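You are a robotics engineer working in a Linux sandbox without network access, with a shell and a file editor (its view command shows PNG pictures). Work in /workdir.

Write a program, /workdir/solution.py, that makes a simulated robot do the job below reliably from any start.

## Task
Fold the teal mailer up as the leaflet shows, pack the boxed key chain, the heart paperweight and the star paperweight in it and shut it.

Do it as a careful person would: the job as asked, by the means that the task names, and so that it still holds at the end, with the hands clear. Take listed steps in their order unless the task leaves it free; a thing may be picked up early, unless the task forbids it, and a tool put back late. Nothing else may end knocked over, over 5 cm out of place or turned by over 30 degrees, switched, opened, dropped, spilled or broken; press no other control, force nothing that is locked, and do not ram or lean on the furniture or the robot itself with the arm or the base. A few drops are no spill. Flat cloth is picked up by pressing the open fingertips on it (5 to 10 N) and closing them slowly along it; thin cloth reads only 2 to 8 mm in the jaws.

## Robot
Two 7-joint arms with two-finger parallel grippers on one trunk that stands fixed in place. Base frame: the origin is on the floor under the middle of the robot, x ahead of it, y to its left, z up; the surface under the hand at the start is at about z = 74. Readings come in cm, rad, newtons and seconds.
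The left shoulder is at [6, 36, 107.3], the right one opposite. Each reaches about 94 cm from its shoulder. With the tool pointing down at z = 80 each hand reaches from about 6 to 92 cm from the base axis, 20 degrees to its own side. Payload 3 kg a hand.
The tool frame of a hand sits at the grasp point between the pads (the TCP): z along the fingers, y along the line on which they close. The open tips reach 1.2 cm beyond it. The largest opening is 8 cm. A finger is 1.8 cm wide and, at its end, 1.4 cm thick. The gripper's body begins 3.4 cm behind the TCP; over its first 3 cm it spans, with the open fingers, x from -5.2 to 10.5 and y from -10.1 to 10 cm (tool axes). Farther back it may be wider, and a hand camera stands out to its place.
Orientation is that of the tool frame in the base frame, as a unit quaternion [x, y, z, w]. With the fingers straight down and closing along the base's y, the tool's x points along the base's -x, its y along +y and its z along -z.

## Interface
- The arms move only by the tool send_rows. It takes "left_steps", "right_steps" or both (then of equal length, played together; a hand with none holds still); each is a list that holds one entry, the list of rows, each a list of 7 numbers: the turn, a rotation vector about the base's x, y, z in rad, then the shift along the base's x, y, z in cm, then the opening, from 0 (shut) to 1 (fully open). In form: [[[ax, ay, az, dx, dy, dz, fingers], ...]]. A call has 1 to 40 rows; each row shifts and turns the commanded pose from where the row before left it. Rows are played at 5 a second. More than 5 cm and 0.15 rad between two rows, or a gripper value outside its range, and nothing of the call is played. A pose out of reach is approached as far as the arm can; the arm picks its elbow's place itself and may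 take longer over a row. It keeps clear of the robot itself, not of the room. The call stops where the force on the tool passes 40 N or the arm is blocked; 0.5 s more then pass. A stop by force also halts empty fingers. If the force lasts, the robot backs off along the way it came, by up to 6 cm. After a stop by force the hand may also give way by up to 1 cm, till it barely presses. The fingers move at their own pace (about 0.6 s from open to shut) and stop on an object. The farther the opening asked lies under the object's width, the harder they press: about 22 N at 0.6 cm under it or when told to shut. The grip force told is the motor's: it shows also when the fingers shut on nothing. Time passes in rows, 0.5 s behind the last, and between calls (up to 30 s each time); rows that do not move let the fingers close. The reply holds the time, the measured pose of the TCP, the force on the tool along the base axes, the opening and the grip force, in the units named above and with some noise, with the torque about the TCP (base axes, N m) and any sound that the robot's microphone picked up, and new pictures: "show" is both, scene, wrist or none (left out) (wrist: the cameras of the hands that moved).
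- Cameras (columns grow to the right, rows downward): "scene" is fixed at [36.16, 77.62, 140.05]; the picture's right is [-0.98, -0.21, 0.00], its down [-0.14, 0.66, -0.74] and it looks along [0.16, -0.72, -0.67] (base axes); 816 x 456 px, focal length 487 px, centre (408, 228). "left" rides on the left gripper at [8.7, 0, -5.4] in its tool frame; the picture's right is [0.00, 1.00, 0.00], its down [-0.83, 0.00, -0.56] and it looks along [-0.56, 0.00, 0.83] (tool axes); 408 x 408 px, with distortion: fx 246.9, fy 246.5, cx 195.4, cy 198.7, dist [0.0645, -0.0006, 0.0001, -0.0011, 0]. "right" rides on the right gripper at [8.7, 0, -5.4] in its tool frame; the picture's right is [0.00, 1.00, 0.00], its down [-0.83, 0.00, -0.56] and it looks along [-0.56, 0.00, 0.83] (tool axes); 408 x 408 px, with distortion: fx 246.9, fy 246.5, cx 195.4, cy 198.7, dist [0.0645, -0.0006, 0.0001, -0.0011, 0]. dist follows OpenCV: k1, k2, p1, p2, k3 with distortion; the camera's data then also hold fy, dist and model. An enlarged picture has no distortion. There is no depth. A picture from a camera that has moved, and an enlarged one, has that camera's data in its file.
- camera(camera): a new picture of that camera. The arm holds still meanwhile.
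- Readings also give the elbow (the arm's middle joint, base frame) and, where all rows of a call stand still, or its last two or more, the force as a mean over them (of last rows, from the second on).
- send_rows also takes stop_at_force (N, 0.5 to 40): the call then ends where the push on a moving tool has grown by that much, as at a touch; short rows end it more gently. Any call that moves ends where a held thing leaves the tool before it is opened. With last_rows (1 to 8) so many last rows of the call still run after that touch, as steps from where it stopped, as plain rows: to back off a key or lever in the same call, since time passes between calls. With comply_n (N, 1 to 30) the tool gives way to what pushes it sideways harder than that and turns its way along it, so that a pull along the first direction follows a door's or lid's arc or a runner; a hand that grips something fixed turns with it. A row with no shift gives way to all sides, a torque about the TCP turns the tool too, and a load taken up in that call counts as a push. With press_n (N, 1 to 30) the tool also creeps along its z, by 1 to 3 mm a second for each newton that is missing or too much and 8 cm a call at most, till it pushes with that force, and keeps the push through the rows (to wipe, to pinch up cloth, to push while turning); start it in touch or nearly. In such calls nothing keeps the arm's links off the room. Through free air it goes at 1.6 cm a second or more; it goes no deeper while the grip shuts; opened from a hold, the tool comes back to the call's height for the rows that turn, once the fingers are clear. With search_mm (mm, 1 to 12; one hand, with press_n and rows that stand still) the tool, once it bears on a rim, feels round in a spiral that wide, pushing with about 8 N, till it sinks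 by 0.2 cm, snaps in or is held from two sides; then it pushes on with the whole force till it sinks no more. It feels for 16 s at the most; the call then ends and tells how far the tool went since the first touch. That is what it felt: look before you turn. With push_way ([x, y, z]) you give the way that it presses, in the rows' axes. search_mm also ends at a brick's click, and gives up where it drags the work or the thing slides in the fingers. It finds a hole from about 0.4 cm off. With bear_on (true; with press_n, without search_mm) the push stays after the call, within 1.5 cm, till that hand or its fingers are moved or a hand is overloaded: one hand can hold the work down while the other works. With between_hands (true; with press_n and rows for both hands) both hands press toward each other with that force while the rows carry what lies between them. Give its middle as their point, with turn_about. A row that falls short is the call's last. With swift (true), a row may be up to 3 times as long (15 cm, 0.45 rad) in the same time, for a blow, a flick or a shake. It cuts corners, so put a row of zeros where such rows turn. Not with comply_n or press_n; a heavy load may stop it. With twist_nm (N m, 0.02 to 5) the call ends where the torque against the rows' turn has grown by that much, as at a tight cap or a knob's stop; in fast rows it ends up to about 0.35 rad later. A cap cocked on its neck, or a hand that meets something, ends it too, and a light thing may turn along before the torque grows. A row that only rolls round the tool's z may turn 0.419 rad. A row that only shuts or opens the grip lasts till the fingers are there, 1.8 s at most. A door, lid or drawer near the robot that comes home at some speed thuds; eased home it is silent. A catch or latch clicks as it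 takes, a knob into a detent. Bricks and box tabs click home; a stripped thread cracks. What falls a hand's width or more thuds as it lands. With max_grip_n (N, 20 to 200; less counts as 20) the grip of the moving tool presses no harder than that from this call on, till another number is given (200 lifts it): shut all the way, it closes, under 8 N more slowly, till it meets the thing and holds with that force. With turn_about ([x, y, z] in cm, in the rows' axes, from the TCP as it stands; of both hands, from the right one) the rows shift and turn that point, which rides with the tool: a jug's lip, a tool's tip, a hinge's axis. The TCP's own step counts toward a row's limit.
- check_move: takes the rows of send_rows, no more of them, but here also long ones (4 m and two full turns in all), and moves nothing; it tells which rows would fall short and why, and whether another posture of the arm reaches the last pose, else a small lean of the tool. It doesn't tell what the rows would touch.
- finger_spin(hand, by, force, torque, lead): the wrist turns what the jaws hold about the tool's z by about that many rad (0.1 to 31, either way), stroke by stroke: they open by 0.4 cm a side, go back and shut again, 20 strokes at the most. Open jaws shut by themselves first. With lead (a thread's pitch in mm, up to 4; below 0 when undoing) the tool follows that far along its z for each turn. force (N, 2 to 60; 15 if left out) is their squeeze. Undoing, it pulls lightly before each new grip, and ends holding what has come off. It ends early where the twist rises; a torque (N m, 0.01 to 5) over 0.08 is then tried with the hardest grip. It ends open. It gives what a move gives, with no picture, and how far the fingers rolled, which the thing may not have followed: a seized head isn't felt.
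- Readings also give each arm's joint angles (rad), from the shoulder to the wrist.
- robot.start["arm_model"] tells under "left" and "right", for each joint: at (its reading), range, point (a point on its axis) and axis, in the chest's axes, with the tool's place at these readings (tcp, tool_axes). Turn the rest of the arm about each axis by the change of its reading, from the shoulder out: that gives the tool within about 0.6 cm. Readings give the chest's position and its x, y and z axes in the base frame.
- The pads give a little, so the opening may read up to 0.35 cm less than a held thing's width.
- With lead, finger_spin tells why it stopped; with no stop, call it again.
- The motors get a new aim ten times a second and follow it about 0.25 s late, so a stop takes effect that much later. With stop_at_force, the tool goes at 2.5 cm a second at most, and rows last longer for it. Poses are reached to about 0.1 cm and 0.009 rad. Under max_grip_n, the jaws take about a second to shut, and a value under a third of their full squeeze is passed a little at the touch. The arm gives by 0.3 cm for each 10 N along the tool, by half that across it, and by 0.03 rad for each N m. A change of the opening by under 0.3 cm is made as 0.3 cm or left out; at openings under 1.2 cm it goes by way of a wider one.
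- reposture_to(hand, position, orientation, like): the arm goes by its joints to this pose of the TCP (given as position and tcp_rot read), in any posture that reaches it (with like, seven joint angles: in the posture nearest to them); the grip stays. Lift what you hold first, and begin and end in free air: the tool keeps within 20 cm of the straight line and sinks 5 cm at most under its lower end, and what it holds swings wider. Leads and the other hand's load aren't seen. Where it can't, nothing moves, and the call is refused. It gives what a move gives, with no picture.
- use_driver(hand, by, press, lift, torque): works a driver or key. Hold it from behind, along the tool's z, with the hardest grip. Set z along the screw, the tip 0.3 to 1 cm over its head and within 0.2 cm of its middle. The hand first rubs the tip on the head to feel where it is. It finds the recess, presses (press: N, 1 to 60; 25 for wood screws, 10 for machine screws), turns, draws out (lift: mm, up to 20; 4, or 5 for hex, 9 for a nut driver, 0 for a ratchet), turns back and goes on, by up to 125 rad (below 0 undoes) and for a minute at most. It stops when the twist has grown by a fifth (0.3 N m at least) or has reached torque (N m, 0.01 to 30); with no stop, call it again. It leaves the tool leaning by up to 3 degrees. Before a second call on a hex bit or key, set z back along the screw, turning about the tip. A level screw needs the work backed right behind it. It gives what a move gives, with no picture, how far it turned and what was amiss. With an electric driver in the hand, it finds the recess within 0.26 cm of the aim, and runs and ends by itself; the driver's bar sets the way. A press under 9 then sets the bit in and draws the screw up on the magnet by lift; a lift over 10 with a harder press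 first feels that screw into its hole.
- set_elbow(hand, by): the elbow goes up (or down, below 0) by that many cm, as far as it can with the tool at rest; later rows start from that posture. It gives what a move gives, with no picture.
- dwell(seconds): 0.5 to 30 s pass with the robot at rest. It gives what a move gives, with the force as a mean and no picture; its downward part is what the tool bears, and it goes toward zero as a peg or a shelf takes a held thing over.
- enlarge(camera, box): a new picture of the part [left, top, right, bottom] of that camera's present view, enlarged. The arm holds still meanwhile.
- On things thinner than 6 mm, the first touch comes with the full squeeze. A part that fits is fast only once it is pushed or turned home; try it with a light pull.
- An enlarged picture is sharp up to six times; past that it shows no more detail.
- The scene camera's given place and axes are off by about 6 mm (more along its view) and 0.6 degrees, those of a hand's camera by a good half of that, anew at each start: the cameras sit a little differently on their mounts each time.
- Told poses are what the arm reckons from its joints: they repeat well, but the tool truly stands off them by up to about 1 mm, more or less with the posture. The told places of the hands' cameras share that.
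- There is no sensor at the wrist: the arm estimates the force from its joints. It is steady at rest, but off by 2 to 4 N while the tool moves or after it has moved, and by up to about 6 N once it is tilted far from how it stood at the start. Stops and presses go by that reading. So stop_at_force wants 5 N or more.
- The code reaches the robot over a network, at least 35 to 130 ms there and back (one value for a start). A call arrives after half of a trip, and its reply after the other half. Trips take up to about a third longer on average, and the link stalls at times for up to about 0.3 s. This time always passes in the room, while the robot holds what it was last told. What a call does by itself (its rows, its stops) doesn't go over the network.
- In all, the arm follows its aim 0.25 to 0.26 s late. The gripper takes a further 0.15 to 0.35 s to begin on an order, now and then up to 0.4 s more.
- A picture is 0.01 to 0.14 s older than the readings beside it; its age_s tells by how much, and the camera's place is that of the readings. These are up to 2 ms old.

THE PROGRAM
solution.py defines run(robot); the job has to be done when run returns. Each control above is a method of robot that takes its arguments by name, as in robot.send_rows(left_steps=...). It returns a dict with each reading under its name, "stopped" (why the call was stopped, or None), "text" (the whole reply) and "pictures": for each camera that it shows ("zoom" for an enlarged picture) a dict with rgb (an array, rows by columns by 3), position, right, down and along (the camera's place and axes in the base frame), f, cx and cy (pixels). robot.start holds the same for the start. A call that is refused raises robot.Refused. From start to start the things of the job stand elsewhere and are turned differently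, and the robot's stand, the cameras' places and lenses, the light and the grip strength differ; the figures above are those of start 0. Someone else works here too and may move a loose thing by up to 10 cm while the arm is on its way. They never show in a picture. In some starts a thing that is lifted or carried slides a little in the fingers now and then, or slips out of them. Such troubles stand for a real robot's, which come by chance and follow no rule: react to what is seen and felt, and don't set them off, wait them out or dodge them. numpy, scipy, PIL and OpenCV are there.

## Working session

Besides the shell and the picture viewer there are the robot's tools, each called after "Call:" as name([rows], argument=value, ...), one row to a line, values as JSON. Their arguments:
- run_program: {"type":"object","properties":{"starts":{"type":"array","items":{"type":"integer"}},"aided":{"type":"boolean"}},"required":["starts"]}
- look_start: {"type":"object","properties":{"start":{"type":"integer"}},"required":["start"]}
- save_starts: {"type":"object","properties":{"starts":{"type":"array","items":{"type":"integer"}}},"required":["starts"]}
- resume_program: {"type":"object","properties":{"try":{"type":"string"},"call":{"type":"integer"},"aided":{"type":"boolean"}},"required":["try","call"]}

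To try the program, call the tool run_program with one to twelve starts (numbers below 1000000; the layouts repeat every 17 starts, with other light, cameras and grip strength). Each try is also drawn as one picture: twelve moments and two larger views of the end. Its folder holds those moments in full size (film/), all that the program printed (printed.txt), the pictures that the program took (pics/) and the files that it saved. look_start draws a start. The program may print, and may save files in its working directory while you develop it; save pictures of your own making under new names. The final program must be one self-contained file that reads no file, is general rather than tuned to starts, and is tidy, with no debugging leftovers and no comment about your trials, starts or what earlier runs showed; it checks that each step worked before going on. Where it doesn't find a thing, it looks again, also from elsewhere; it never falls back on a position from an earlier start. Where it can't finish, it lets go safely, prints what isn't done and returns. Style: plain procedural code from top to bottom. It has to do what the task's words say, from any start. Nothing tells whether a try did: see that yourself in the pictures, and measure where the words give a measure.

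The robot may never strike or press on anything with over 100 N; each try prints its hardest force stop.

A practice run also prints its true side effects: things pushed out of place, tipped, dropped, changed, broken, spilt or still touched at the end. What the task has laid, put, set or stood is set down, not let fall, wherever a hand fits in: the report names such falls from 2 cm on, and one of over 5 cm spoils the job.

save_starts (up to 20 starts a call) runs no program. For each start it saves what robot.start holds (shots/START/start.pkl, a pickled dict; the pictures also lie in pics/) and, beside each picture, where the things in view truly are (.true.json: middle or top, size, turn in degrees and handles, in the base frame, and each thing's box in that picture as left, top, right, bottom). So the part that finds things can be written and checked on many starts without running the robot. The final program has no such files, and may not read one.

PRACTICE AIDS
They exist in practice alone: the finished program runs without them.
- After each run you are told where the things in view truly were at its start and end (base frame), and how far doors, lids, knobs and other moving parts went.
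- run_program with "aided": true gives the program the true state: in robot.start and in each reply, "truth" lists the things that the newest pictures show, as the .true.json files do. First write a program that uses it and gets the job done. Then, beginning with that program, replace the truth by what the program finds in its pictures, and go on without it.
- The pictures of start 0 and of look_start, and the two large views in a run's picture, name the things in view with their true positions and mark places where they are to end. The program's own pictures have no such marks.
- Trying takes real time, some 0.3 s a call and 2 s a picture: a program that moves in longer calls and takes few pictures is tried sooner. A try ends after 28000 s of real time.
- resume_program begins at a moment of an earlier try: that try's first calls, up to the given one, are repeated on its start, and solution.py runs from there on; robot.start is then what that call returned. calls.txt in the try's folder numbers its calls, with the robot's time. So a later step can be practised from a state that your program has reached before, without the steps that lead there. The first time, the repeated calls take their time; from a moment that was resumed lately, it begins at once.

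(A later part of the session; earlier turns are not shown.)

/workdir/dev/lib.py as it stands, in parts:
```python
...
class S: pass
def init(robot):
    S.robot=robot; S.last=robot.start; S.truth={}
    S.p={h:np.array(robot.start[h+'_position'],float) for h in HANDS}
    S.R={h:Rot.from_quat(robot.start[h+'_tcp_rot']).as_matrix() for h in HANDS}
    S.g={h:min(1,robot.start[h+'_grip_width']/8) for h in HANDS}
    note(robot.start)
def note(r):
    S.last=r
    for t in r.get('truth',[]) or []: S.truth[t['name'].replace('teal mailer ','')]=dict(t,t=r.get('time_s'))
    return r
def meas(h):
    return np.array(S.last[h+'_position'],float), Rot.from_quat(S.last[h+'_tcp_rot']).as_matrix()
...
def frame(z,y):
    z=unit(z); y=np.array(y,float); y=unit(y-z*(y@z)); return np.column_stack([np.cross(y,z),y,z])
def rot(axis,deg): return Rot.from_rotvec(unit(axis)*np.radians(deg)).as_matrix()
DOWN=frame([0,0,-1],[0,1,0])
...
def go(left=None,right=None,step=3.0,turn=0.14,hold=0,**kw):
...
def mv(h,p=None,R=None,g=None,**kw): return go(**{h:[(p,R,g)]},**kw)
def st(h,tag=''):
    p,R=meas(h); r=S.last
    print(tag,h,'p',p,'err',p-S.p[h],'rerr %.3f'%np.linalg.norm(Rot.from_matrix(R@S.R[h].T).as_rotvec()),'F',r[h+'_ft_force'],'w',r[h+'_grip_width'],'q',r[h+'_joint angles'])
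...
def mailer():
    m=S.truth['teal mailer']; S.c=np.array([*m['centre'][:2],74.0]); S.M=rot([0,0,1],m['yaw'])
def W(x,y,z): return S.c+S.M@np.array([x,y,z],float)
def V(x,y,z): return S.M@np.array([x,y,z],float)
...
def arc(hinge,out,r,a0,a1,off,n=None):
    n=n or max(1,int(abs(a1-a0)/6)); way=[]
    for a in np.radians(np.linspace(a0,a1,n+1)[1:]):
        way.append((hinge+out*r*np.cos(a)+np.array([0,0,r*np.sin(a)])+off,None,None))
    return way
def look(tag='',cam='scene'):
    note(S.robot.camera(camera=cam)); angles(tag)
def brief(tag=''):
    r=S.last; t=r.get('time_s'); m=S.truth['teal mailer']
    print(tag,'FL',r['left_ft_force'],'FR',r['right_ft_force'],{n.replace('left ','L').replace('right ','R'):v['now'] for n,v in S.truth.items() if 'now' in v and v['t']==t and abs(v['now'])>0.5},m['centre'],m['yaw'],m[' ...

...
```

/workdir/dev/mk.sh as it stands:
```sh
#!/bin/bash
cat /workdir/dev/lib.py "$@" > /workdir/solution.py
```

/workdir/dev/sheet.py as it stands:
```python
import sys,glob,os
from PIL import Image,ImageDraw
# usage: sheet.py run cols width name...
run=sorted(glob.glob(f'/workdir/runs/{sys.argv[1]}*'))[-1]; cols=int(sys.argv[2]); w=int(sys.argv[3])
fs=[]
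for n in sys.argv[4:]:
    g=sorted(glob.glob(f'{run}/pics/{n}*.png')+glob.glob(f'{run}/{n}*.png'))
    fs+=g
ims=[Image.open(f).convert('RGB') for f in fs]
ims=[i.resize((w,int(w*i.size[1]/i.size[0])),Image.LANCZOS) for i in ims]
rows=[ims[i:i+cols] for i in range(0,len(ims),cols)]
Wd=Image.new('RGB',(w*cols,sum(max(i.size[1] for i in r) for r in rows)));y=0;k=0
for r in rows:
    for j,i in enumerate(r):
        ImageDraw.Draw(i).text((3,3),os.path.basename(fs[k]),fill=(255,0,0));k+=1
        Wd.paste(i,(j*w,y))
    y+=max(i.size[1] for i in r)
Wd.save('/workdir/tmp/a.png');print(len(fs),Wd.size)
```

Call:
run_program(starts=[9], aided=true)

```text
start 9: the program ran to its end; ended at 36 s after 29 calls; force stops 1, the hardest at 40 N; side effects: mailer is still touched; picture: runs/007_start9/film.png
truly, at the start (base frame, cm): teal mailer middle [56.5, 16.8, 74.1], turned 1.0 degrees; boxed key chain middle [43.6, -11.7, 74.8], turned -73.0 degrees; teal mailer inside top [56.5, 17.2, 74.3], turned 1.0 degrees; heart paperweight middle [42.2, -21.9, 74.8], turned 13.0 degrees; star paperweight middle [63.8, -19.8, 74.8], turned 103.0 degrees; teal mailer left back ear middle [44.1, 26.3, 74.1], turned to 0.0 degrees (shut 90.0, open 0.0); teal mailer left outer wall middle [43.0, 16.7, 74.1], turned to 0.0 degrees (shut 90.0, open 0.0); teal mailer back wall middle [56.4, 26.6, 74.1], turned to -0.0 degrees (shut 90.0, open 0.0); teal mailer left wall top middle [39.0, 16.6, 74.1], turned to 0.0 degrees (shut 90.0, open 0.0); teal mailer left lid wing middle [44.9, 36.1, 74.1], turned to 0.0 degrees (shut 90.0, open 0.0); teal mailer left inner wall middle [35.1, 16.6, 74.1], turned to 0.0 degrees (shut 90.0, open 0.0); teal mailer left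 front ear middle [44.3, 7.0, 74.1], turned to -0.0 degrees (shut 90.0, open 0.0); teal mailer lid middle [56.3, 36.2, 74.1], turned to -0.0 degrees (shut 90.0, open 0.0); teal mailer front wall middle [56.6, 7.0, 74.1], turned to 0.0 degrees (shut 90.0, open 0.0); teal mailer right back ear middle [68.7, 26.6, 74.1], turned to 0.0 degrees (shut 90.0, open 0.0); teal mailer right outer wall middle [70.0, 16.9, 74.1], turned to 0.0 degrees (shut 90.0, open 0.0)
truly, at the end (base frame, cm): teal mailer middle [56.6, 16.9, 74.1], turned 1.0 degrees; boxed key chain middle [43.6, -11.7, 74.8], turned -73.0 degrees; teal mailer inside top [56.6, 17.3, 74.3], turned 1.0 degrees; heart paperweight middle [42.2, -21.9, 74.8], turned 13.0 degrees; teal mailer back wall middle [56.4, 26.7, 74.1], turned to 0.0 degrees (shut 90.0, open 0.0); teal mailer front wall middle [56.7, 7.1, 74.2], turned to 0.0 degrees (shut 90.0, open 0.0); teal mailer right back ear middle [68.7, 26.7, 74.2], turned to 0.0 degrees (shut 90.0, open 0.0); teal mailer left back ear middle [44.2, 26.4, 74.2], turned to 0.0 degrees (shut 90.0, open 0.0); teal mailer right outer wall middle [70.1, 17.0, 74.2], turned to 0.0 degrees (shut 90.0, open 0.0); teal mailer left outer wall middle [43.1, 16.7, 74.2], turned to 0.0 degrees (shut 90.0, open 0.0); teal mailer left front ear middle [44.4, 7.1, 74.2], turned to 0.0 degrees (shut 90.0, open 0.0); teal mailer right front ear middle [68.9, 7.4, 74.2], turned to 0.0 degrees (shut 90.0, open 0.0); teal mailer lid middle [56.3, 36.3, 74.1], turned to 0.0 degrees (shut 90.0, open 0.0); teal mailer right wall top middle [74.0, 17.1, 74.2], turned to -0.0 degrees (shut 90.0, open 0.0); teal mailer left wall top middle [39.1, 16.7, 74.2], turned to -0.0 degrees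 (shut 90.0, open 0.0); teal mailer right lid wing middle [67.7, 36.5, 74.1], turned to 0.0 degrees (shut 90.0, open 0.0)
truly, parts that move: teal mailer left back ear turns from 90 (shut) to 0 (open) degrees: 0 at the start, 0 to 0 on the way, 0 at the end; teal mailer left outer wall turns from 90 (shut) to 0 (open) degrees: 0 at the start, 0 to 0.4 on the way, 0 at the end; teal mailer back wall turns from 90 (shut) to 0 (open) degrees: -0 at the start, -0 to 3.4 on the way, 0 at the end; teal mailer left wall top turns from 90 (shut) to 0 (open) degrees: 0 at the start, 0 to 0 on the way, -0 at the end; teal mailer left lid wing turns from 90 (shut) to 0 (open) degrees: 0 at the start, 0 to 0 on the way, 0 at the end; teal mailer left inner wall turns from 90 (shut) to 0 (open) degrees: 0 at the start, 0 to 0 on the way, 0 at the end; teal mailer left front ear turns from 90 (shut) to 0 (open) degrees: -0 at the start, -0 to -0 on the way, 0 at the end; teal mailer lid turns from 90 (shut) to 0 (open) degrees: -0 at the start, -0 to -0 on the way, 0 at the end
 left p [56.45 20.78 75.7 ] err [ 0.02 -0.02  0.6 ] rerr 0.003 F [-5.4, -0.1, 13.6] w 7.99 q [0.024, 0.564, 0.25, 2.276, 0.464, 0.278, -1.765]
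 right p [56.78  1.75 75.25] err [ 0.02 -0.05  0.01] rerr 0.004 F [0.1, -1.5, 2.1] w 0.0 q [0.389, 0.78, 0.25, 1.836, -0.33, 0.565, -0.735]
a {} [([56.5, 16.8, 74.1], 1.0, 0)]
-14.45 FL [-5.5, -0.2, 13.7] FR [-0.1, -0.9, 0.9] {} [56.5, 16.8, 74.1] 1.0 0
-14.35 FL [-5.6, -0.2, 13.7] FR [0.1, -1.0, 1.2] {} [56.5, 16.8, 74.1] 1.0 0
-14.25 FL [-5.2, -0.3, 13.7] FR [0.2, -0.9, 1.2] {} [56.5, 16.8, 74.1] 1.0 0
-14.15 FL [-5.3, -0.3, 13.5] FR [0.6, -3.9, 1.4] {} [56.5, 16.8, 74.1] 1.0 0
3 FL [-5.2, -0.4, 13.5] FR [1.8, -2.5, -0.1] {'front wall': 2.4} [56.5, 16.8, 74.1] 1.0 0
6 FL [-4.7, -0.1, 13.4] FR [0.3, -3.6, -0.8] {'front wall': 4.8} [56.5, 16.8, 74.2] 1.0 0
10 FL [-5.1, 0.2, 14.2] FR [0.5, -4.4, -1.4] {'back wall': 1.2, 'front wall': 6.0} [56.5, 16.8, 74.3] 1.0 1
20 FL [-4.2, 0.9, 16.0] FR [-0.3, -7.3, -1.2] {'back wall': 3.4, 'front wall': 9.3} [56.5, 16.8, 74.5] 1.0 3
  STOP stopped in row 2 (left hand): the force on the tool passed its limit at 40 N (the readings
off FL [-1.4, -1.0, -1.2] FR [-1.0, -1.8, 1.6] {} [56.5, 16.9, 74.1] 1.0 0
 right p [56.71  0.99 75.21] err [-0.07  0.09 -0.03] rerr 0.003 F [-1.3, 0.1, 1.0] w 0.0 q [0.124, 0.85, 0.517, 1.833, -0.672, 0.641, -2.114]
-15.0 FL [-1.7, -1.2, -1.2] FR [-0.9, -0.9, 0.8] {} [56.5, 16.9, 74.1] 1.0 0
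-14.9 FL [-1.4, -1.2, -1.3] FR [-1.0, -0.7, 0.8] {} [56.5, 16.9, 74.1] 1.0 0
-14.8 FL [-1.6, -1.4, -1.4] FR [-0.9, -0.7, 0.8] {} [56.5, 16.9, 74.1] 1.0 0
-14.7 FL [-1.5, -1.0, -1.0] FR [-0.9, -0.7, 1.1] {} [56.5, 16.9, 74.1] 1.0 0
-14.6 FL [-1.4, -1.2, -1.2] FR [-0.7, -0.6, 0.9] {} [56.5, 16.9, 74.1] 1.0 0
3 FL [-1.6, -1.2, -1.1] FR [-0.6, 0.0, 0.2] {} [56.5, 16.9, 74.1] 1.0 0
6 FL [-1.6, -1.2, -1.3] FR [-0.1, -0.8, 0.2] {} [56.5, 16.9, 74.1] 1.0 0
10 FL [-1.3, -1.2, -1.2] FR [0.2, -0.4, -0.3] {} [56.5, 16.9, 74.1] 1.0 0
20 FL [-1.5, -1.3, -1.4] FR [-0.6, 0.0, 0.2] {} [56.5, 16.9, 74.1] 1.0 0
30 FL [-1.5, -1.2, -1.4] FR [-0.5, -0.6, -0.2] {} [56.5, 16.9, 74.1] 1.0 0
45 FL [-1.5, -1.1, -1.3] FR [0.2, -0.6, 0.8] {} [56.5, 16.9, 74.1] 1.0 0
 {} [([56.5, 16.9, 74.1], 1.0, 0)]
off FL [-3.1, -2.7, 1.9] FR [0.2, -0.5, 1.0] {} [56.6, 16.9, 74.2] 1.0 0
```

```bash
cd /workdir && cat > dev/e4.py <<'E'
def run(robot):
    init(robot); mailer()
    RL=rot(V(1,0,0),-25)@frame([0,0,-1],V(1,0,0))
    RR=frame([0,0,-1],V(-1,0,0))
    go(left=[(W(0,-1,6),RL,1)],right=[(W(0,-16,12),RR,0)])
    go(left=[(W(0,-1,2.7),RL,1)],right=[(W(0,-15,2.5),RR,0)],step=1.5)
    z=1.24
    go(left=[(W(0,-1,1.1),RL,1)],right=[(W(0,-15,z),RR,0)],step=0.2,hold=2); st('left'); st('right')
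    look('a'); mailer()
    mv('right',W(0,-14.1,z),step=0.2,hold=2); brief('in')
    p0=S.p['right'].copy(); hinge=W(0,-6.15,0.14); out=V(0,-1,0); off=p0-(hinge+out*7.35)
    a0=0
    for a in (5,10,20,30,45):
        go(right=arc(hinge,out,7.35,a0,a,off),hold=2); brief(a); a0=a
    def back():
        mv('right',W(0,-15.5,2.2),step=0.3,hold=2); brief('off'); 
        note(robot.dwell(seconds=3)); brief('3s')
    back()
    def face(a,r=6.5):
        a=np.radians(a)
        if a<np.pi/2: return W(0,-6.15-7.35*np.cos(a)-1.0,7.35*np.sin(a)+0.4)
        return W(0,-6.15-r*np.cos(a)-0.9,r*np.sin(a)+1.2)
    def fold(a1):
        a0=S.truth['front wall']['now']
        mv('right',face(a0)+V(0,-1,0),step=1.5)
        go(right=[(face(a),None,None) for a in np.arange(a0,a1+1,3)],hold=2); brief(('at',a1))
        go(right=[(face(a),None,None) for a in np.arange(a1,max(a1-60,10),-4)],hold=2); brief('back')
        mv('right',S.p['right']+V(0,-1.5,0),step=0.5); brief('off')
    fold(70); look()
    mv('left',W(0,-1,3),step=0.3); mv('left',W(0,4,3));mv('left',W(0,4,1.1),step=0.2)
    fold(90); fold(110); fold(130); look()
    note(robot.dwell(seconds=10)); brief('10s')
    note(robot.dwell(seconds=30)); brief('40s')
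    fold(130)
    note(robot.dwell(seconds=30)); brief('30s')
E
dev/mk.sh dev/e4.py
```

```text
(no output)
```

Call:
run_program(starts=[9], aided=true)

```text
start 9: the program ran to its end; ended at 147 s after 42 calls; force stops 5, the hardest at 40 N; side effects: mailer is still touched; picture: runs/008_start9/film.png
truly, at the start (base frame, cm): teal mailer middle [56.5, 16.8, 74.1], turned 1.0 degrees; boxed key chain middle [43.6, -11.7, 74.8], turned -73.0 degrees; teal mailer inside top [56.5, 17.2, 74.3], turned 1.0 degrees; heart paperweight middle [42.2, -21.9, 74.8], turned 13.0 degrees; star paperweight middle [63.8, -19.8, 74.8], turned 103.0 degrees; teal mailer left back ear middle [44.1, 26.3, 74.1], turned to 0.0 degrees (shut 90.0, open 0.0); teal mailer left outer wall middle [43.0, 16.7, 74.1], turned to 0.0 degrees (shut 90.0, open 0.0); teal mailer back wall middle [56.4, 26.6, 74.1], turned to -0.0 degrees (shut 90.0, open 0.0); teal mailer left wall top middle [39.0, 16.6, 74.1], turned to 0.0 degrees (shut 90.0, open 0.0); teal mailer left lid wing middle [44.9, 36.1, 74.1], turned to 0.0 degrees (shut 90.0, open 0.0); teal mailer left inner wall middle [35.1, 16.6, 74.1], turned to 0.0 degrees (shut 90.0, open 0.0); teal mailer left front ear middle [44.3, 7.0, 74.1], turned to -0.0 degrees (shut 90.0, open 0.0); teal mailer lid middle [56.3, 36.2, 74.1], turned to -0.0 degrees (shut 90.0, open 0.0); teal mailer front wall middle [56.6, 7.0, 74.1], turned to 0.0 degrees (shut 90.0, open 0.0); teal mailer right back ear middle [68.7, 26.6, 74.1], turned to 0.0 degrees (shut 90.0, open 0.0); teal mailer right outer wall middle [70.0, 16.9, 74.1], turned to 0.0 degrees (shut 90.0, open 0.0)
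truly, at the end (base frame, cm): teal mailer middle [56.6, 16.8, 74.1], turned 1.0 degrees; boxed key chain middle [43.6, -11.7, 74.8], turned -73.0 degrees; teal mailer inside top [56.6, 17.2, 74.3], turned 1.0 degrees; teal mailer back wall middle [56.5, 26.7, 74.1], turned to -0.0 degrees (shut 90.0, open 0.0); teal mailer front wall middle [56.7, 7.1, 74.2], turned to 0.2 degrees (shut 90.0, open 0.0); teal mailer right back ear middle [68.7, 26.7, 74.1], turned to 0.0 degrees (shut 90.0, open 0.0); teal mailer left back ear middle [44.2, 26.4, 74.1], turned to 0.0 degrees (shut 90.0, open 0.0); teal mailer right outer wall middle [70.1, 17.0, 74.1], turned to 0.0 degrees (shut 90.0, open 0.0); teal mailer left outer wall middle [43.1, 16.7, 74.1], turned to 0.0 degrees (shut 90.0, open 0.0); teal mailer left front ear middle [44.5, 7.0, 74.2], turned to -0.0 degrees (shut 90.0, open 0.0); teal mailer right front ear middle [69.0, 7.3, 74.2], turned to -0.0 degrees (shut 90.0, open 0.0); teal mailer lid middle [56.4, 36.3, 74.1], turned to -0.0 degrees (shut 90.0, open 0.0); teal mailer right wall top middle [74.1, 17.1, 74.1], turned to -0.0 degrees (shut 90.0, open 0.0); teal mailer left wall top middle [39.1, 16.6, 74.1], turned to -0.0 degrees (shut 90.0, open 0.0); teal mailer right lid wing middle [67.8, 36.4, 74.1], turned to 0.0 degrees (shut 90.0, open 0.0); teal mailer left lid wing middle [44.9, 36.1, 74.1], turned to 0.0 degrees (shut 90.0, open 0.0)
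truly, parts that move: teal mailer left back ear turns from 90 (shut) to 0 (open) degrees: 0 at the start, 0 to 0 on the way, 0 at the end; teal mailer left outer wall turns from 90 (shut) to 0 (open) degrees: 0 at the start, 0 to 0 on the way, 0 at the end; teal mailer back wall turns from 90 (shut) to 0 (open) degrees: -0 at the start, -0 to -0 on the way, -0 at the end; teal mailer left wall top turns from 90 (shut) to 0 (open) degrees: 0 at the start, 0 to 0 on the way, -0 at the end; teal mailer left lid wing turns from 90 (shut) to 0 (open) degrees: 0 at the start, 0 to 0 on the way, 0 at the end; teal mailer left inner wall turns from 90 (shut) to 0 (open) degrees: 0 at the start, 0 to 0 on the way, 0 at the end; teal mailer left front ear turns from 90 (shut) to 0 (open) degrees: -0 at the start, -0 to -0 on the way, -0 at the end; teal mailer lid turns from 90 (shut) to 0 (open) degrees: -0 at the start, -0 to -0 on the way, -0 at the end
-0.48] right hand out of reach, approached as far as the arm can: row 4 (row 4: the arm would meet the other arm; short by 0.3 cm and 0.0 rad)
  TEXT right hand out of reach, approached as far as the arm can: row 4 (row 4: the arm would meet the other arm; short by 0.3 cm and 0.0 rad)
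back FL [-2.4, 0.1, -1.5] FR [0.1, -0.4, 0.9] {} [56.6, 16.8, 74.1] 1.0 0
off FL [-2.3, 0.1, -1.6] FR [-1.3, 0.1, 0.7] {} [56.6, 16.8, 74.1] 1.0 0
  STOP stopped in row 6 (right hand): the force on the tool passed its limit at 40 N (the reading
  SHORT right [ 0.08 -4.3   1.5 ] right hand out of reach, approached as far as the arm can: row 1 (row 1: the arm would meet the other arm; short by 0.3 cm and 0.0 rad)
  TEXT right hand out of reach, approached as far as the arm can: row 1 (row 1: the arm would meet the other arm; short by 0.3 cm and 0.0 rad)
('at', 130) FL [-2.5, 0.2, -1.3] FR [0.0, -2.2, 0.9] {} [56.6, 16.8, 74.1] 1.0 0
  SHORT right [-0.03  1.92  0.27] right hand out of reach, approached as far as the arm can: row 1 (row 1: the arm would meet the other arm; short by 2.3 cm and 0.0 rad)
  TEXT right hand out of reach, approached as far as the arm can: row 1 (row 1: the arm would meet the other arm; short by 2.3 cm and 0.0 rad)
back FL [-2.5, 0.1, -1.5] FR [0.0, -2.3, 0.9] {} [56.6, 16.8, 74.1] 1.0 0
off FL [-2.5, 0.0, -1.6] FR [0.3, -0.3, 0.6] {} [56.6, 16.8, 74.1] 1.0 0
 {} [([56.6, 16.8, 74.1], 1.0, 0)]
10s FL [-2.3, -0.2, -1.3] FR [0.2, -0.2, 0.6] {} [56.6, 16.8, 74.1] 1.0 0
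40s FL [-2.5, -0.2, -1.3] FR [0.1, -0.3, 0.6] {} [56.6, 16.8, 74.1] 1.0 0
  SHORT right [ 0.12 -4.26  1.45] right hand out of reach, approached as far as the arm can: row 1 (row 1: the arm would meet the other arm; short by 0.3 cm and 0.0 rad)
  TEXT right hand out of reach, approached as far as the arm can: row 1 (row 1: the arm would meet the other arm; short by 0.3 cm and 0.0 rad)
('at', 130) FL [-2.5, -0.1, -1.2] FR [0.1, -0.2, -0.6] {} [56.6, 16.8, 74.1] 1.0 0
  SHORT right [0.01 1.96 0.21] right hand out of reach, approached as far as the arm can: row 1 (row 1: the arm would meet the other arm; short by 2.3 cm and 0.0 rad)
  TEXT right hand out of reach, approached as far as the arm can: row 1 (row 1: the arm would meet the other arm; short by 2.3 cm and 0.0 rad)
back FL [-2.6, -0.2, -1.3] FR [0.1, -0.2, -0.5] {} [56.6, 16.8, 74.1] 1.0 0
off FL [-2.5, -0.1, -1.5] FR [-1.3, 0.6, -0.7] {} [56.6, 16.8, 74.1] 1.0 0
30s FL [-2.6, -0.1, -1.3] FR [-1.3, 0.6, -0.5] {} [56.6, 16.8, 74.1] 1.0 0
```

```bash
cd /workdir; head -c 3300 $(ls -d runs/* | tail -1)/printed.txt | cut -c1-200; python3 dev/sheet.py 008 3 500 'film/0[1-6]'
```

```text
 left p [56.56 15.73 75.76] err [ 0.04 -0.07  0.66] rerr 0.005 F [-6.2, 0.7, 16.4] w 7.99 q [0.037, 0.606, 0.319, 2.204, 0.836, 0.319, -2.054]
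 right p [56.79  1.79 75.23] err [ 0.03 -0.01 -0.01] rerr 0.005 F [0.3, -1.8, 2.5] w 0.0 q [0.389, 0.78, 0.25, 1.838, -0.33, 0.562, -0.738]
a {} [([56.5, 16.8, 74.1], 1.0, 0)]
in FL [-6.0, 0.6, 16.2] FR [-0.4, -4.3, 1.8] {} [56.5, 16.8, 74.1] 1.0 0
5 FL [-6.1, 1.0, 16.1] FR [-0.7, -3.3, -0.6] {'front wall': 4.2} [56.5, 16.8, 74.1] 1.0 0
10 FL [-5.8, 0.9, 16.1] FR [0.0, -3.1, -1.6] {'front wall': 9.1} [56.5, 16.8, 74.1] 1.0 0
20 FL [-4.6, 0.9, 15.7] FR [-0.3, -1.1, 0.1] {} [56.6, 16.8, 74.1] 1.0 0
30 FL [-4.8, 1.2, 15.8] FR [-0.6, -0.3, 0.4] {} [56.6, 16.8, 74.1] 1.0 0
45 FL [-4.7, 0.7, 15.7] FR [-0.5, -0.6, 0.7] {} [56.6, 16.8, 74.1] 1.0 0
off FL [-4.4, 0.9, 15.6] FR [-0.5, 0.2, 1.8] {} [56.6, 16.8, 74.1] 1.0 0
3s FL [-4.3, 0.9, 15.7] FR [-0.5, 0.1, 1.8] {} [56.6, 16.8, 74.1] 1.0 0
  STOP stopped in row 2 (right hand): the force on the tool passed its limit at 40 N (the reading
  STOP stopped in row 3 (right hand): the force on the tool passed its limit at 40 N (the reading
('at', 70) FL [-0.7, 0.1, 1.4] FR [-0.3, -2.0, 1.3] {} [56.6, 16.8, 74.1] 1.0 0
  SHORT right [0.08 2.73 2.89] right hand out of reach, approached as far as the arm can: row 3 (row 3: the arm would meet the other arm; short by 2.7 cm and 0.0 rad)
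  TEXT right hand out of reach, approached as far as the arm can: row 3 (row 3: the arm would meet the other arm; short by 2.7 cm and 0.0 rad)
back FL [-0.6, 0.5, 2.0] FR [-1.2, -1.0, -0.4] {} [56.6, 16.8, 74.1] 1.0 0
off FL [-1.0, 0.4, 1.8] FR [-1.2, -0.3, 0.7] {} [56.6, 16.8, 74.1] 1.0 0
 {} [([56.6, 16.8, 74.1], 1.0, 0)]
  STOP stopped in row 4 (right hand): the force on the tool passed its limit at 40 N (the reading
('at', 90) FL [-2.4, 0.2, -0.2] FR [0.2, -0.9, 0.3] {} [56.6, 16.8, 74.1] 1.0 0
back FL [-2.1, 0.2, -0.4] FR [-0.5, -0.7, 2.4] {} [56.6, 16.8, 74.1] 1.0 0
off FL [-2.1, 0.0, -0.6] FR [0.1, -0.4, 1.2] {} [56.6, 16.8, 74.1] 1.0 0
  STOP stopped in row 3 (right hand): the force on the tool passed its limit at 40 N (the reading
('at', 110) FL [-2.3, -0.2, -1.6] FR [-0.5, -0.6, 1.6] {} [56.6, 16.8, 74.1] 1.0 0
  SHORT right [ 0.02  4.32 -0.48] right hand out of reach, approached as far as the arm can: row 4 (row 4: the arm would meet the other arm; short by 0.3 cm and 0.0 rad)
  TEXT right hand out of reach, approached as far as the arm can: row 4 (row 4: the arm would meet the other arm; short by 0.3 cm and 0.0 rad)
back FL [-2.4, 0.1, -1.5] FR [0.1, -0.4, 0.9] {} [56.6, 16.8, 74.1] 1.0 0
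off FL [-2.3, 0.1, -1.6] FR [-1.3, 0.1, 0.7] {} [56.6, 16.8, 74.1] 1.0 0
  STOP stopped in row 6 (right hand): the force on the tool passed its limit at 40 N (the reading
  SHORT right [ 0.08 -4.3   1.5 ] right hand out of reach, approached as far as the arm can: row 1 (row 1: the arm would meet the other arm; short by 0.3 cm and 0.0 rad)
  TEXT right hand out of reach, approached as far as the arm can: row 1 (row 1: the arm would meet the other arm; short by 0.3 cm and 0.0 rad)
('at', 130) FL [-2.5, 0.2, -1.3] FR [0.0, -2.2, 0.9] {} [56.6, 16.8, 74.1] 1.0 0
  SHORT right [-0.03  1.92  0.27] right hand out of reach, approached as far as the arm can: row 1 (row 1: the arm would meet the other 
6 (1500, 624)
```

View /workdir/tmp/a.png

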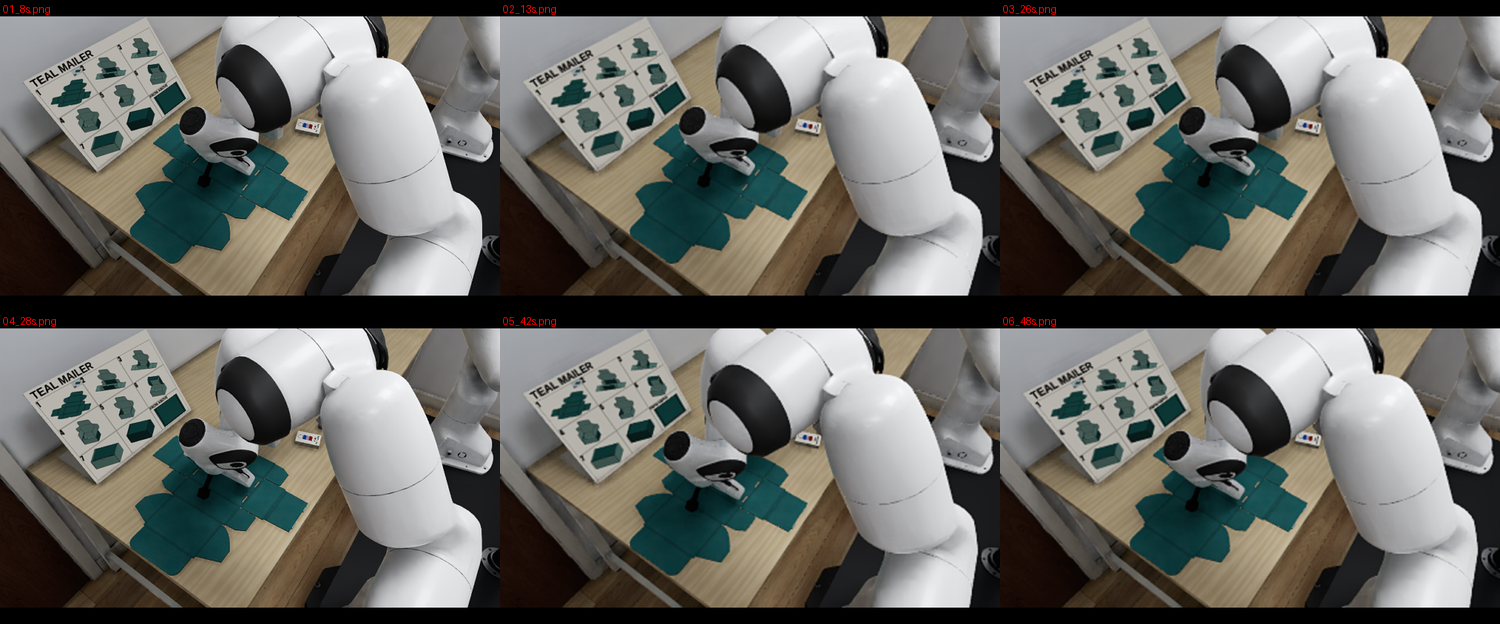

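```bash
cd /workdir
cat >> dev/lib.py <<'E'
class Abort(Exception): pass
def now(n): return S.truth[n]['now']
UP=np.array([0,0,1.])
def pusher(hinge,out,th,lean,r=7.35,d=1.2,gap=0.0,sign=1):
    """closed fingers, x-face, leaning outward; camera on the outer side if sign=1"""
    t,l=np.radians(th),np.radians(lean)
    e=out*np.cos(t)+UP*np.sin(t); n=out*np.sin(t)-UP*np.cos(t)
    z=-out*np.sin(l)-UP*np.cos(l); x=out*np.cos(l)-UP*np.sin(l)
    corner=hinge+e*r+z*d if th+lean<90 else hinge+e*(r-d)
    corner=corner+n*(0.145+gap)
    R=frame(z,np.cross(z,x*sign))
    return corner+x*0.9-z*1.2,R
E
cat > dev/e5.py <<'E'
def run(robot):
    init(robot); mailer()
    RL=rot(V(1,0,0),-30)@frame([0,0,-1],V(1,0,0))
    RR=frame([0,0,-1],V(0,1,0))
    go(left=[(W(0,0,6),RL,1)],right=[(W(0,-20,12),RR,1)])
    go(left=[(W(0,0,2.7),RL,1)],right=[(W(0,-19.5,2.5),RR,1)],step=1.5)
    z=1.22
    go(left=[(W(0,0,1.1),RL,1)],right=[(W(0,-19.5,z),RR,1)],step=0.2,hold=2); st('left'); st('right')
    look('a'); mailer()
    f0=np.array(S.last['right_ft_force'])@V(0,-1,0)
    for y in np.arange(-19,-18.2,0.1):
        mv('right',W(0,y,z),step=0.3,hold=2); brief(round(y,2))
        if np.array(S.last['right_ft_force'])@V(0,-1,0)-f0>6.5: break
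    p0=S.p['right'].copy(); hinge=W(0,-6.15,0.145); out=V(0,-1,0); off=p0-(hinge+out*7.35)
    a0=0
    for a in (5,10,15,20,30,40,50):
        go(right=arc(hinge,out,7.35,a0,a,off,n=3)); brief(a); a0=a
        if now('front wall')<a-6: return
    go(right=arc(hinge,out,7.35,50,20,off+out*0.2,n=10)); brief('down')
    mv('right',S.p['right']+out*2,step=0.5); brief('off')
    mv('right',S.p['right']+out*2+UP*5); brief('off')
    mv('right',*pusher(hinge,out,30,35,gap=3),0)
    mv('left',W(0,0,3),step=0.5); mv('left',W(0,2.5,2.5));mv('left',W(0,2.5,1.1),step=0.3)
    def P(a,**k): return (*pusher(hinge,out,a,35,**k),None)
    def fold(a1):
        a0=now('front wall')
        if a0<8: raise Abort
        p,R,_=P(a0+3); go(right=[(p+out*1.5,R,None),(p,R,None)],step=1)
        go(right=[P(a) for a in np.linspace(a0+3,a1,int((a1-a0)/7))],hold=2); brief(('at',a1))
        go(right=[P(a) for a in np.linspace(a1,max(a1-60,20),9)]); brief('back')
        mv('right',S.p['right']+out*1.5,step=1); brief('off')
    fold(70); fold(90); fold(110); fold(130); look()
    note(robot.dwell(seconds=5)); brief('5s')
    note(robot.dwell(seconds=10)); brief('15s')
E
dev/mk.sh dev/e5.py
```

```text
(no output)
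```

Call:
run_program(starts=[9], aided=true)

```text
start 9: the program crashed; ended at 8 s after 4 calls; force stops 0; side effects: mailer is still touched; picture: runs/009_start9/film.png
truly, at the start (base frame, cm): teal mailer middle [56.5, 16.8, 74.1], turned 1.0 degrees; boxed key chain middle [43.6, -11.7, 74.8], turned -73.0 degrees; teal mailer inside top [56.5, 17.2, 74.3], turned 1.0 degrees; heart paperweight middle [42.2, -21.9, 74.8], turned 13.0 degrees; star paperweight middle [63.8, -19.8, 74.8], turned 103.0 degrees; teal mailer left back ear middle [44.1, 26.3, 74.1], turned to 0.0 degrees (shut 90.0, open 0.0); teal mailer left outer wall middle [43.0, 16.7, 74.1], turned to 0.0 degrees (shut 90.0, open 0.0); teal mailer back wall middle [56.4, 26.6, 74.1], turned to -0.0 degrees (shut 90.0, open 0.0); teal mailer left wall top middle [39.0, 16.6, 74.1], turned to 0.0 degrees (shut 90.0, open 0.0); teal mailer left lid wing middle [44.9, 36.1, 74.1], turned to 0.0 degrees (shut 90.0, open 0.0); teal mailer left inner wall middle [35.1, 16.6, 74.1], turned to 0.0 degrees (shut 90.0, open 0.0); teal mailer left front ear middle [44.3, 7.0, 74.1], turned to -0.0 degrees (shut 90.0, open 0.0); teal mailer lid middle [56.3, 36.2, 74.1], turned to -0.0 degrees (shut 90.0, open 0.0); teal mailer front wall middle [56.6, 7.0, 74.1], turned to 0.0 degrees (shut 90.0, open 0.0); teal mailer right back ear middle [68.7, 26.6, 74.1], turned to 0.0 degrees (shut 90.0, open 0.0); teal mailer right outer wall middle [70.0, 16.9, 74.1], turned to 0.0 degrees (shut 90.0, open 0.0)
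truly, at the end (base frame, cm): teal mailer middle [56.5, 16.8, 74.1], turned 1.0 degrees; boxed key chain middle [43.6, -11.7, 74.8], turned -73.0 degrees; teal mailer inside top [56.5, 17.2, 74.3], turned 1.0 degrees; heart paperweight middle [42.2, -21.9, 74.8], turned 13.0 degrees; teal mailer front wall middle [56.6, 7.0, 74.1], turned to 0.0 degrees (shut 90.0, open 0.0); teal mailer back wall middle [56.4, 26.6, 74.1], turned to 0.0 degrees (shut 90.0, open 0.0); teal mailer right outer wall middle [70.0, 16.9, 74.1], turned to 0.0 degrees (shut 90.0, open 0.0); teal mailer left outer wall middle [43.0, 16.7, 74.1], turned to 0.0 degrees (shut 90.0, open 0.0); teal mailer right front ear middle [68.9, 7.3, 74.1], turned to 0.0 degrees (shut 90.0, open 0.0); teal mailer right back ear middle [68.7, 26.6, 74.1], turned to 0.0 degrees (shut 90.0, open 0.0); teal mailer left front ear middle [44.3, 7.0, 74.1], turned to 0.0 degrees (shut 90.0, open 0.0); teal mailer left back ear middle [44.1, 26.3, 74.1], turned to 0.0 degrees (shut 90.0, open 0.0); teal mailer right wall top middle [74.0, 17.0, 74.1], turned to -0.0 degrees (shut 90.0, open 0.0); teal mailer left wall top middle [39.0, 16.6, 74.1], turned to -0.0 degrees (shut 90.0, open 0.0); teal mailer lid middle [56.3, 36.2, 74.2], turned to -0.0 degrees (shut 90.0, open 0.0); teal mailer right inner wall middle [77.9, 17.0, 74.2], turned to -0.0 degrees (shut 90.0, open 0.0)
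truly, parts that move: teal mailer left back ear turns from 90 (shut) to 0 (open) degrees: 0 at the start, 0 to 0 on the way, 0 at the end; teal mailer left outer wall turns from 90 (shut) to 0 (open) degrees: 0 at the start, 0 to 0 on the way, 0 at the end; teal mailer back wall turns from 90 (shut) to 0 (open) degrees: -0 at the start, -0 to -0 on the way, 0 at the end; teal mailer left wall top turns from 90 (shut) to 0 (open) degrees: 0 at the start, 0 to 0 on the way, -0 at the end; teal mailer left lid wing turns from 90 (shut) to 0 (open) degrees: 0 at the start, 0 to 0 on the way, 0 at the end; teal mailer left inner wall turns from 90 (shut) to 0 (open) degrees: 0 at the start, 0 to 0 on the way, 0 at the end; teal mailer left front ear turns from 90 (shut) to 0 (open) degrees: -0 at the start, -0 to -0 on the way, 0 at the end; teal mailer lid turns from 90 (shut) to 0 (open) degrees: -0 at the start, -0 to -0 on the way, -0 at the end
 left p [56.53 16.79 75.78] err [ 0.03 -0.01  0.68] rerr 0.001 F [-5.3, 0.8, 17.6] w 7.99 q [0.065, 0.595, 0.251, 2.189, 1.058, 0.421, -2.278]
 right p [56.8  -2.73 75.26] err [-0.04 -0.03  0.04] rerr 0.006 F [0.0, -1.8, 2.1] w 7.99 q [0.407, 0.716, 0.166, 1.944, -0.229, 0.503, 0.717]
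a {} [([56.5, 16.8, 74.1], 1.0, 0)]
Traceback (most recent call last):
  File "solution.py", line 107, in run
    f0=np.array(S.last['right_ft_force'])@V(0,-1,0)
                ~~~~~~^^^^^^^^^^^^^^^^^^
KeyError: 'right_ft_force'
```

```bash
cd /workdir && python3 - <<'E'
s=open('dev/lib.py').read()
s=s.replace("def note(r):\n    S.last=r\n","def note(r):\n    S.last={**S.last,**r}\n").replace("t=r.get('time_s'))\n    return r","t=S.last.get('time_s'))\n    return r")
open('dev/lib.py','w').write(s)
E
dev/mk.sh dev/e5.py
```

```text
(no output)
```

Call:
run_program(starts=[9], aided=true)

```text
start 9: the program ran to its end; ended at 21 s after 15 calls; force stops 0; side effects: mailer is still touched; picture: runs/010_start9/film.png
truly, at the start (base frame, cm): teal mailer middle [56.5, 16.8, 74.1], turned 1.0 degrees; boxed key chain middle [43.6, -11.7, 74.8], turned -73.0 degrees; teal mailer inside top [56.5, 17.2, 74.3], turned 1.0 degrees; heart paperweight middle [42.2, -21.9, 74.8], turned 13.0 degrees; star paperweight middle [63.8, -19.8, 74.8], turned 103.0 degrees; teal mailer left back ear middle [44.1, 26.3, 74.1], turned to 0.0 degrees (shut 90.0, open 0.0); teal mailer left outer wall middle [43.0, 16.7, 74.1], turned to 0.0 degrees (shut 90.0, open 0.0); teal mailer back wall middle [56.4, 26.6, 74.1], turned to -0.0 degrees (shut 90.0, open 0.0); teal mailer left wall top middle [39.0, 16.6, 74.1], turned to 0.0 degrees (shut 90.0, open 0.0); teal mailer left lid wing middle [44.9, 36.1, 74.1], turned to 0.0 degrees (shut 90.0, open 0.0); teal mailer left inner wall middle [35.1, 16.6, 74.1], turned to 0.0 degrees (shut 90.0, open 0.0); teal mailer left front ear middle [44.3, 7.0, 74.1], turned to -0.0 degrees (shut 90.0,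 open 0.0); teal mailer lid middle [56.3, 36.2, 74.1], turned to -0.0 degrees (shut 90.0, open 0.0); teal mailer front wall middle [56.6, 7.0, 74.1], turned to 0.0 degrees (shut 90.0, open 0.0); teal mailer right back ear middle [68.7, 26.6, 74.1], turned to 0.0 degrees (shut 90.0, open 0.0); teal mailer right outer wall middle [70.0, 16.9, 74.1], turned to 0.0 degrees (shut 90.0, open 0.0)
truly, at the end (base frame, cm): teal mailer middle [56.5, 16.8, 74.1], turned 1.0 degrees; boxed key chain middle [43.6, -11.7, 74.8], turned -73.0 degrees; teal mailer inside top [56.5, 17.2, 74.3], turned 1.0 degrees; heart paperweight middle [42.2, -21.9, 74.8], turned 13.0 degrees; teal mailer front wall middle [56.6, 7.0, 74.1], turned to 0.0 degrees (shut 90.0, open 0.0); teal mailer back wall middle [56.4, 26.6, 74.1], turned to 0.0 degrees (shut 90.0, open 0.0); teal mailer right outer wall middle [70.0, 17.0, 74.1], turned to 0.0 degrees (shut 90.0, open 0.0); teal mailer left outer wall middle [43.0, 16.7, 74.1], turned to 0.0 degrees (shut 90.0, open 0.0); teal mailer right front ear middle [68.9, 7.3, 74.2], turned to 0.0 degrees (shut 90.0, open 0.0); teal mailer left front ear middle [44.4, 7.0, 74.1], turned to 0.0 degrees (shut 90.0, open 0.0); teal mailer right back ear middle [68.7, 26.6, 74.2], turned to 0.0 degrees (shut 90.0, open 0.0); teal mailer left back ear middle [44.2, 26.3, 74.1], turned to 0.0 degrees (shut 90.0, open 0.0); teal mailer right wall top middle [74.0, 17.0, 74.2], turned to -0.0 degrees (shut 90.0, open 0.0); teal mailer left wall top middle [39.0, 16.6, 74.2], turned to -0.0 degrees (shut 90.0, open 0.0); teal mailer lid middle [56.3, 36.3, 74.1], turned to -0.0 degrees (shut 90.0, open 0.0); teal mailer right inner wall middle [77.9, 17.1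, 74.2], turned to -0.0 degrees (shut 90.0, open 0.0)
truly, parts that move: teal mailer left back ear turns from 90 (shut) to 0 (open) degrees: 0 at the start, 0 to 0 on the way, 0 at the end; teal mailer left outer wall turns from 90 (shut) to 0 (open) degrees: 0 at the start, 0 to 0 on the way, 0 at the end; teal mailer back wall turns from 90 (shut) to 0 (open) degrees: -0 at the start, -0 to -0 on the way, 0 at the end; teal mailer left wall top turns from 90 (shut) to 0 (open) degrees: 0 at the start, 0 to 0 on the way, -0 at the end; teal mailer left lid wing turns from 90 (shut) to 0 (open) degrees: 0 at the start, 0 to 0 on the way, 0 at the end; teal mailer left inner wall turns from 90 (shut) to 0 (open) degrees: 0 at the start, 0 to 0 on the way, 0 at the end; teal mailer left front ear turns from 90 (shut) to 0 (open) degrees: -0 at the start, -0 to -0 on the way, 0 at the end; teal mailer lid turns from 90 (shut) to 0 (open) degrees: -0 at the start, -0 to -0 on the way, -0 at the end
 left p [56.53 16.79 75.78] err [ 0.03 -0.01  0.68] rerr 0.001 F [-5.3, 0.8, 17.6] w 7.99 q [0.065, 0.595, 0.251, 2.189, 1.058, 0.421, -2.278]
 right p [56.8  -2.73 75.26] err [-0.04 -0.03  0.04] rerr 0.006 F [0.0, -1.8, 2.1] w 7.99 q [0.407, 0.716, 0.166, 1.944, -0.229, 0.503, 0.717]
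a {} [([56.5, 16.8, 74.1], 1.0, 0)]
-19.0 FL [-5.4, 0.8, 17.5] FR [0.4, -1.5, 1.2] {} [56.5, 16.8, 74.1] 1.0 0
-18.9 FL [-5.3, 0.8, 17.4] FR [0.4, -1.5, 1.2] {} [56.5, 16.8, 74.1] 1.0 0
-18.8 FL [-5.3, 0.6, 17.3] FR [0.6, -1.5, 1.3] {} [56.5, 16.8, 74.1] 1.0 0
-18.7 FL [-5.0, 0.7, 17.5] FR [0.7, -1.0, 0.9] {} [56.5, 16.8, 74.1] 1.0 0
-18.6 FL [-5.2, 0.8, 17.3] FR [0.7, -0.9, 0.8] {} [56.5, 16.8, 74.1] 1.0 0
-18.5 FL [-5.1, 0.8, 17.3] FR [0.7, -1.1, 0.7] {} [56.5, 16.8, 74.1] 1.0 0
-18.4 FL [-5.1, 0.8, 17.2] FR [0.6, -1.6, 0.5] {} [56.5, 16.8, 74.1] 1.0 0
-18.3 FL [-4.9, 0.8, 17.3] FR [0.2, -2.6, 0.4] {} [56.5, 16.8, 74.1] 1.0 0
-18.2 FL [-4.7, 0.9, 17.0] FR [-0.5, -4.4, 1.9] {} [56.5, 16.8, 74.1] 1.0 0
5 FL [-4.6, 0.5, 17.1] FR [-0.9, -3.7, -1.1] {'front wall': 4.1} [56.5, 16.8, 74.1] 1.0 0
10 FL [-4.6, 0.9, 16.9] FR [-0.5, -0.5, 1.1] {} [56.5, 16.8, 74.1] 1.0 0
```

```bash
cd /workdir && cat > dev/e6.py <<'E'
def run(robot):
    init(robot); mailer()
    P=np.array([54,-10,74.])
    out=[]
    for ax,a,g in [('y',0,0),('y',10,0),('y',20,0),('y',35,0),('y',50,0),('x',10,0),('x',20,0),('x',30,0),('x',10,1),('x',25,1)]:
        B=frame([0,0,-1],[-1,0,0]) if ax=='y' else DOWN
        R=rot([1,0,0],a)@B; s,c=np.sin(np.radians(a)),np.cos(np.radians(a))
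        h=1.2*c+s*(0.9 if ax=='y' else 1.4+4*g)
        go(right=[(P+UP*(h+2.5),R,g),(P+UP*(h+0.6),R,g)],step=2)
        f0=S.last['right_ft_force'][2]
        mv('right',P+UP*(h-0.45),step=0.2,hold=2)
        p,Q=meas('right')
        print(ax,a,g,'z %.2f'%(p[2]-74),'nominal %.2f'%h,'F %.1f'%(S.last['right_ft_force'][2]-f0),'up in tool',np.round(Q.T@UP,3).tolist(),S.last['right_grip_width'])
        mv('right',P+UP*(h+2.5))
    RL=rot(V(1,0,0),-30)@frame([0,0,-1],V(1,0,0))
    RR=frame([0,0,-1],V(-1,0,0))
    go(left=[(W(0,0,6),RL,1)],right=[(W(0,-16,12),RR,0)])
    go(left=[(W(0,0,2.7),RL,1)],right=[(W(0,-14.6,2.5),RR,0)],step=1.5)
    z=1.22
    go(left=[(W(0,0,1.1),RL,1)],right=[(W(0,-14.6,z),RR,0)],step=0.2,hold=2)
    look('a'); mailer()
    for y in (-14.3,-14.1,-13.95):
        mv('right',W(0,y,z),step=0.3,hold=2); brief(round(y,2))
    p0=S.p['right'].copy(); hinge=W(0,-6.15,0.145); out=V(0,-1,0); off=p0-(hinge+out*7.35)
    a0=0
    for a in (5,10,15,20,30,40,50):
        go(right=arc(hinge,out,7.35,a0,a,off,n=3)); brief(a); a0=a
        if now('front wall')<a-6: return
    go(right=arc(hinge,out,7.35,50,20,off+out*0.3,n=10)); brief('down')
    mv('right',S.p['right']+out*2,step=0.5); brief('off')
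    mv('right',S.p['right']+out*2+UP*2); brief('off')
    mv('right',*pusher(hinge,out,30,35,gap=3),0)
    mv('left',W(0,0,3),step=0.5); mv('left',W(0,2.5,2.5));mv('left',W(0,2.5,1.1),step=0.3)
    def P(a,**k): return (*pusher(hinge,out,a,35,**k),None)
    def fold(a1):
        a0=now('front wall')
        if a0<8: raise Abort
        p,R,_=P(a0+3); go(right=[(p+out*1.5,R,None),(p,R,None)],step=1)
        go(right=[P(a) for a in np.linspace(a0+3,a1,int((a1-a0)/7))],hold=2); brief(('at',a1))
        go(right=[P(a) for a in np.linspace(a1,max(a1-60,20),9)]); brief('back')
        mv('right',S.p['right']+out*1.5,step=1); brief('off')
    fold(70); fold(90); fold(110); fold(130); look()
    note(robot.dwell(seconds=5)); brief('5s')
    note(robot.dwell(seconds=10)); brief('15s')
E
dev/mk.sh dev/e6.py
```

```text
(no output)
```

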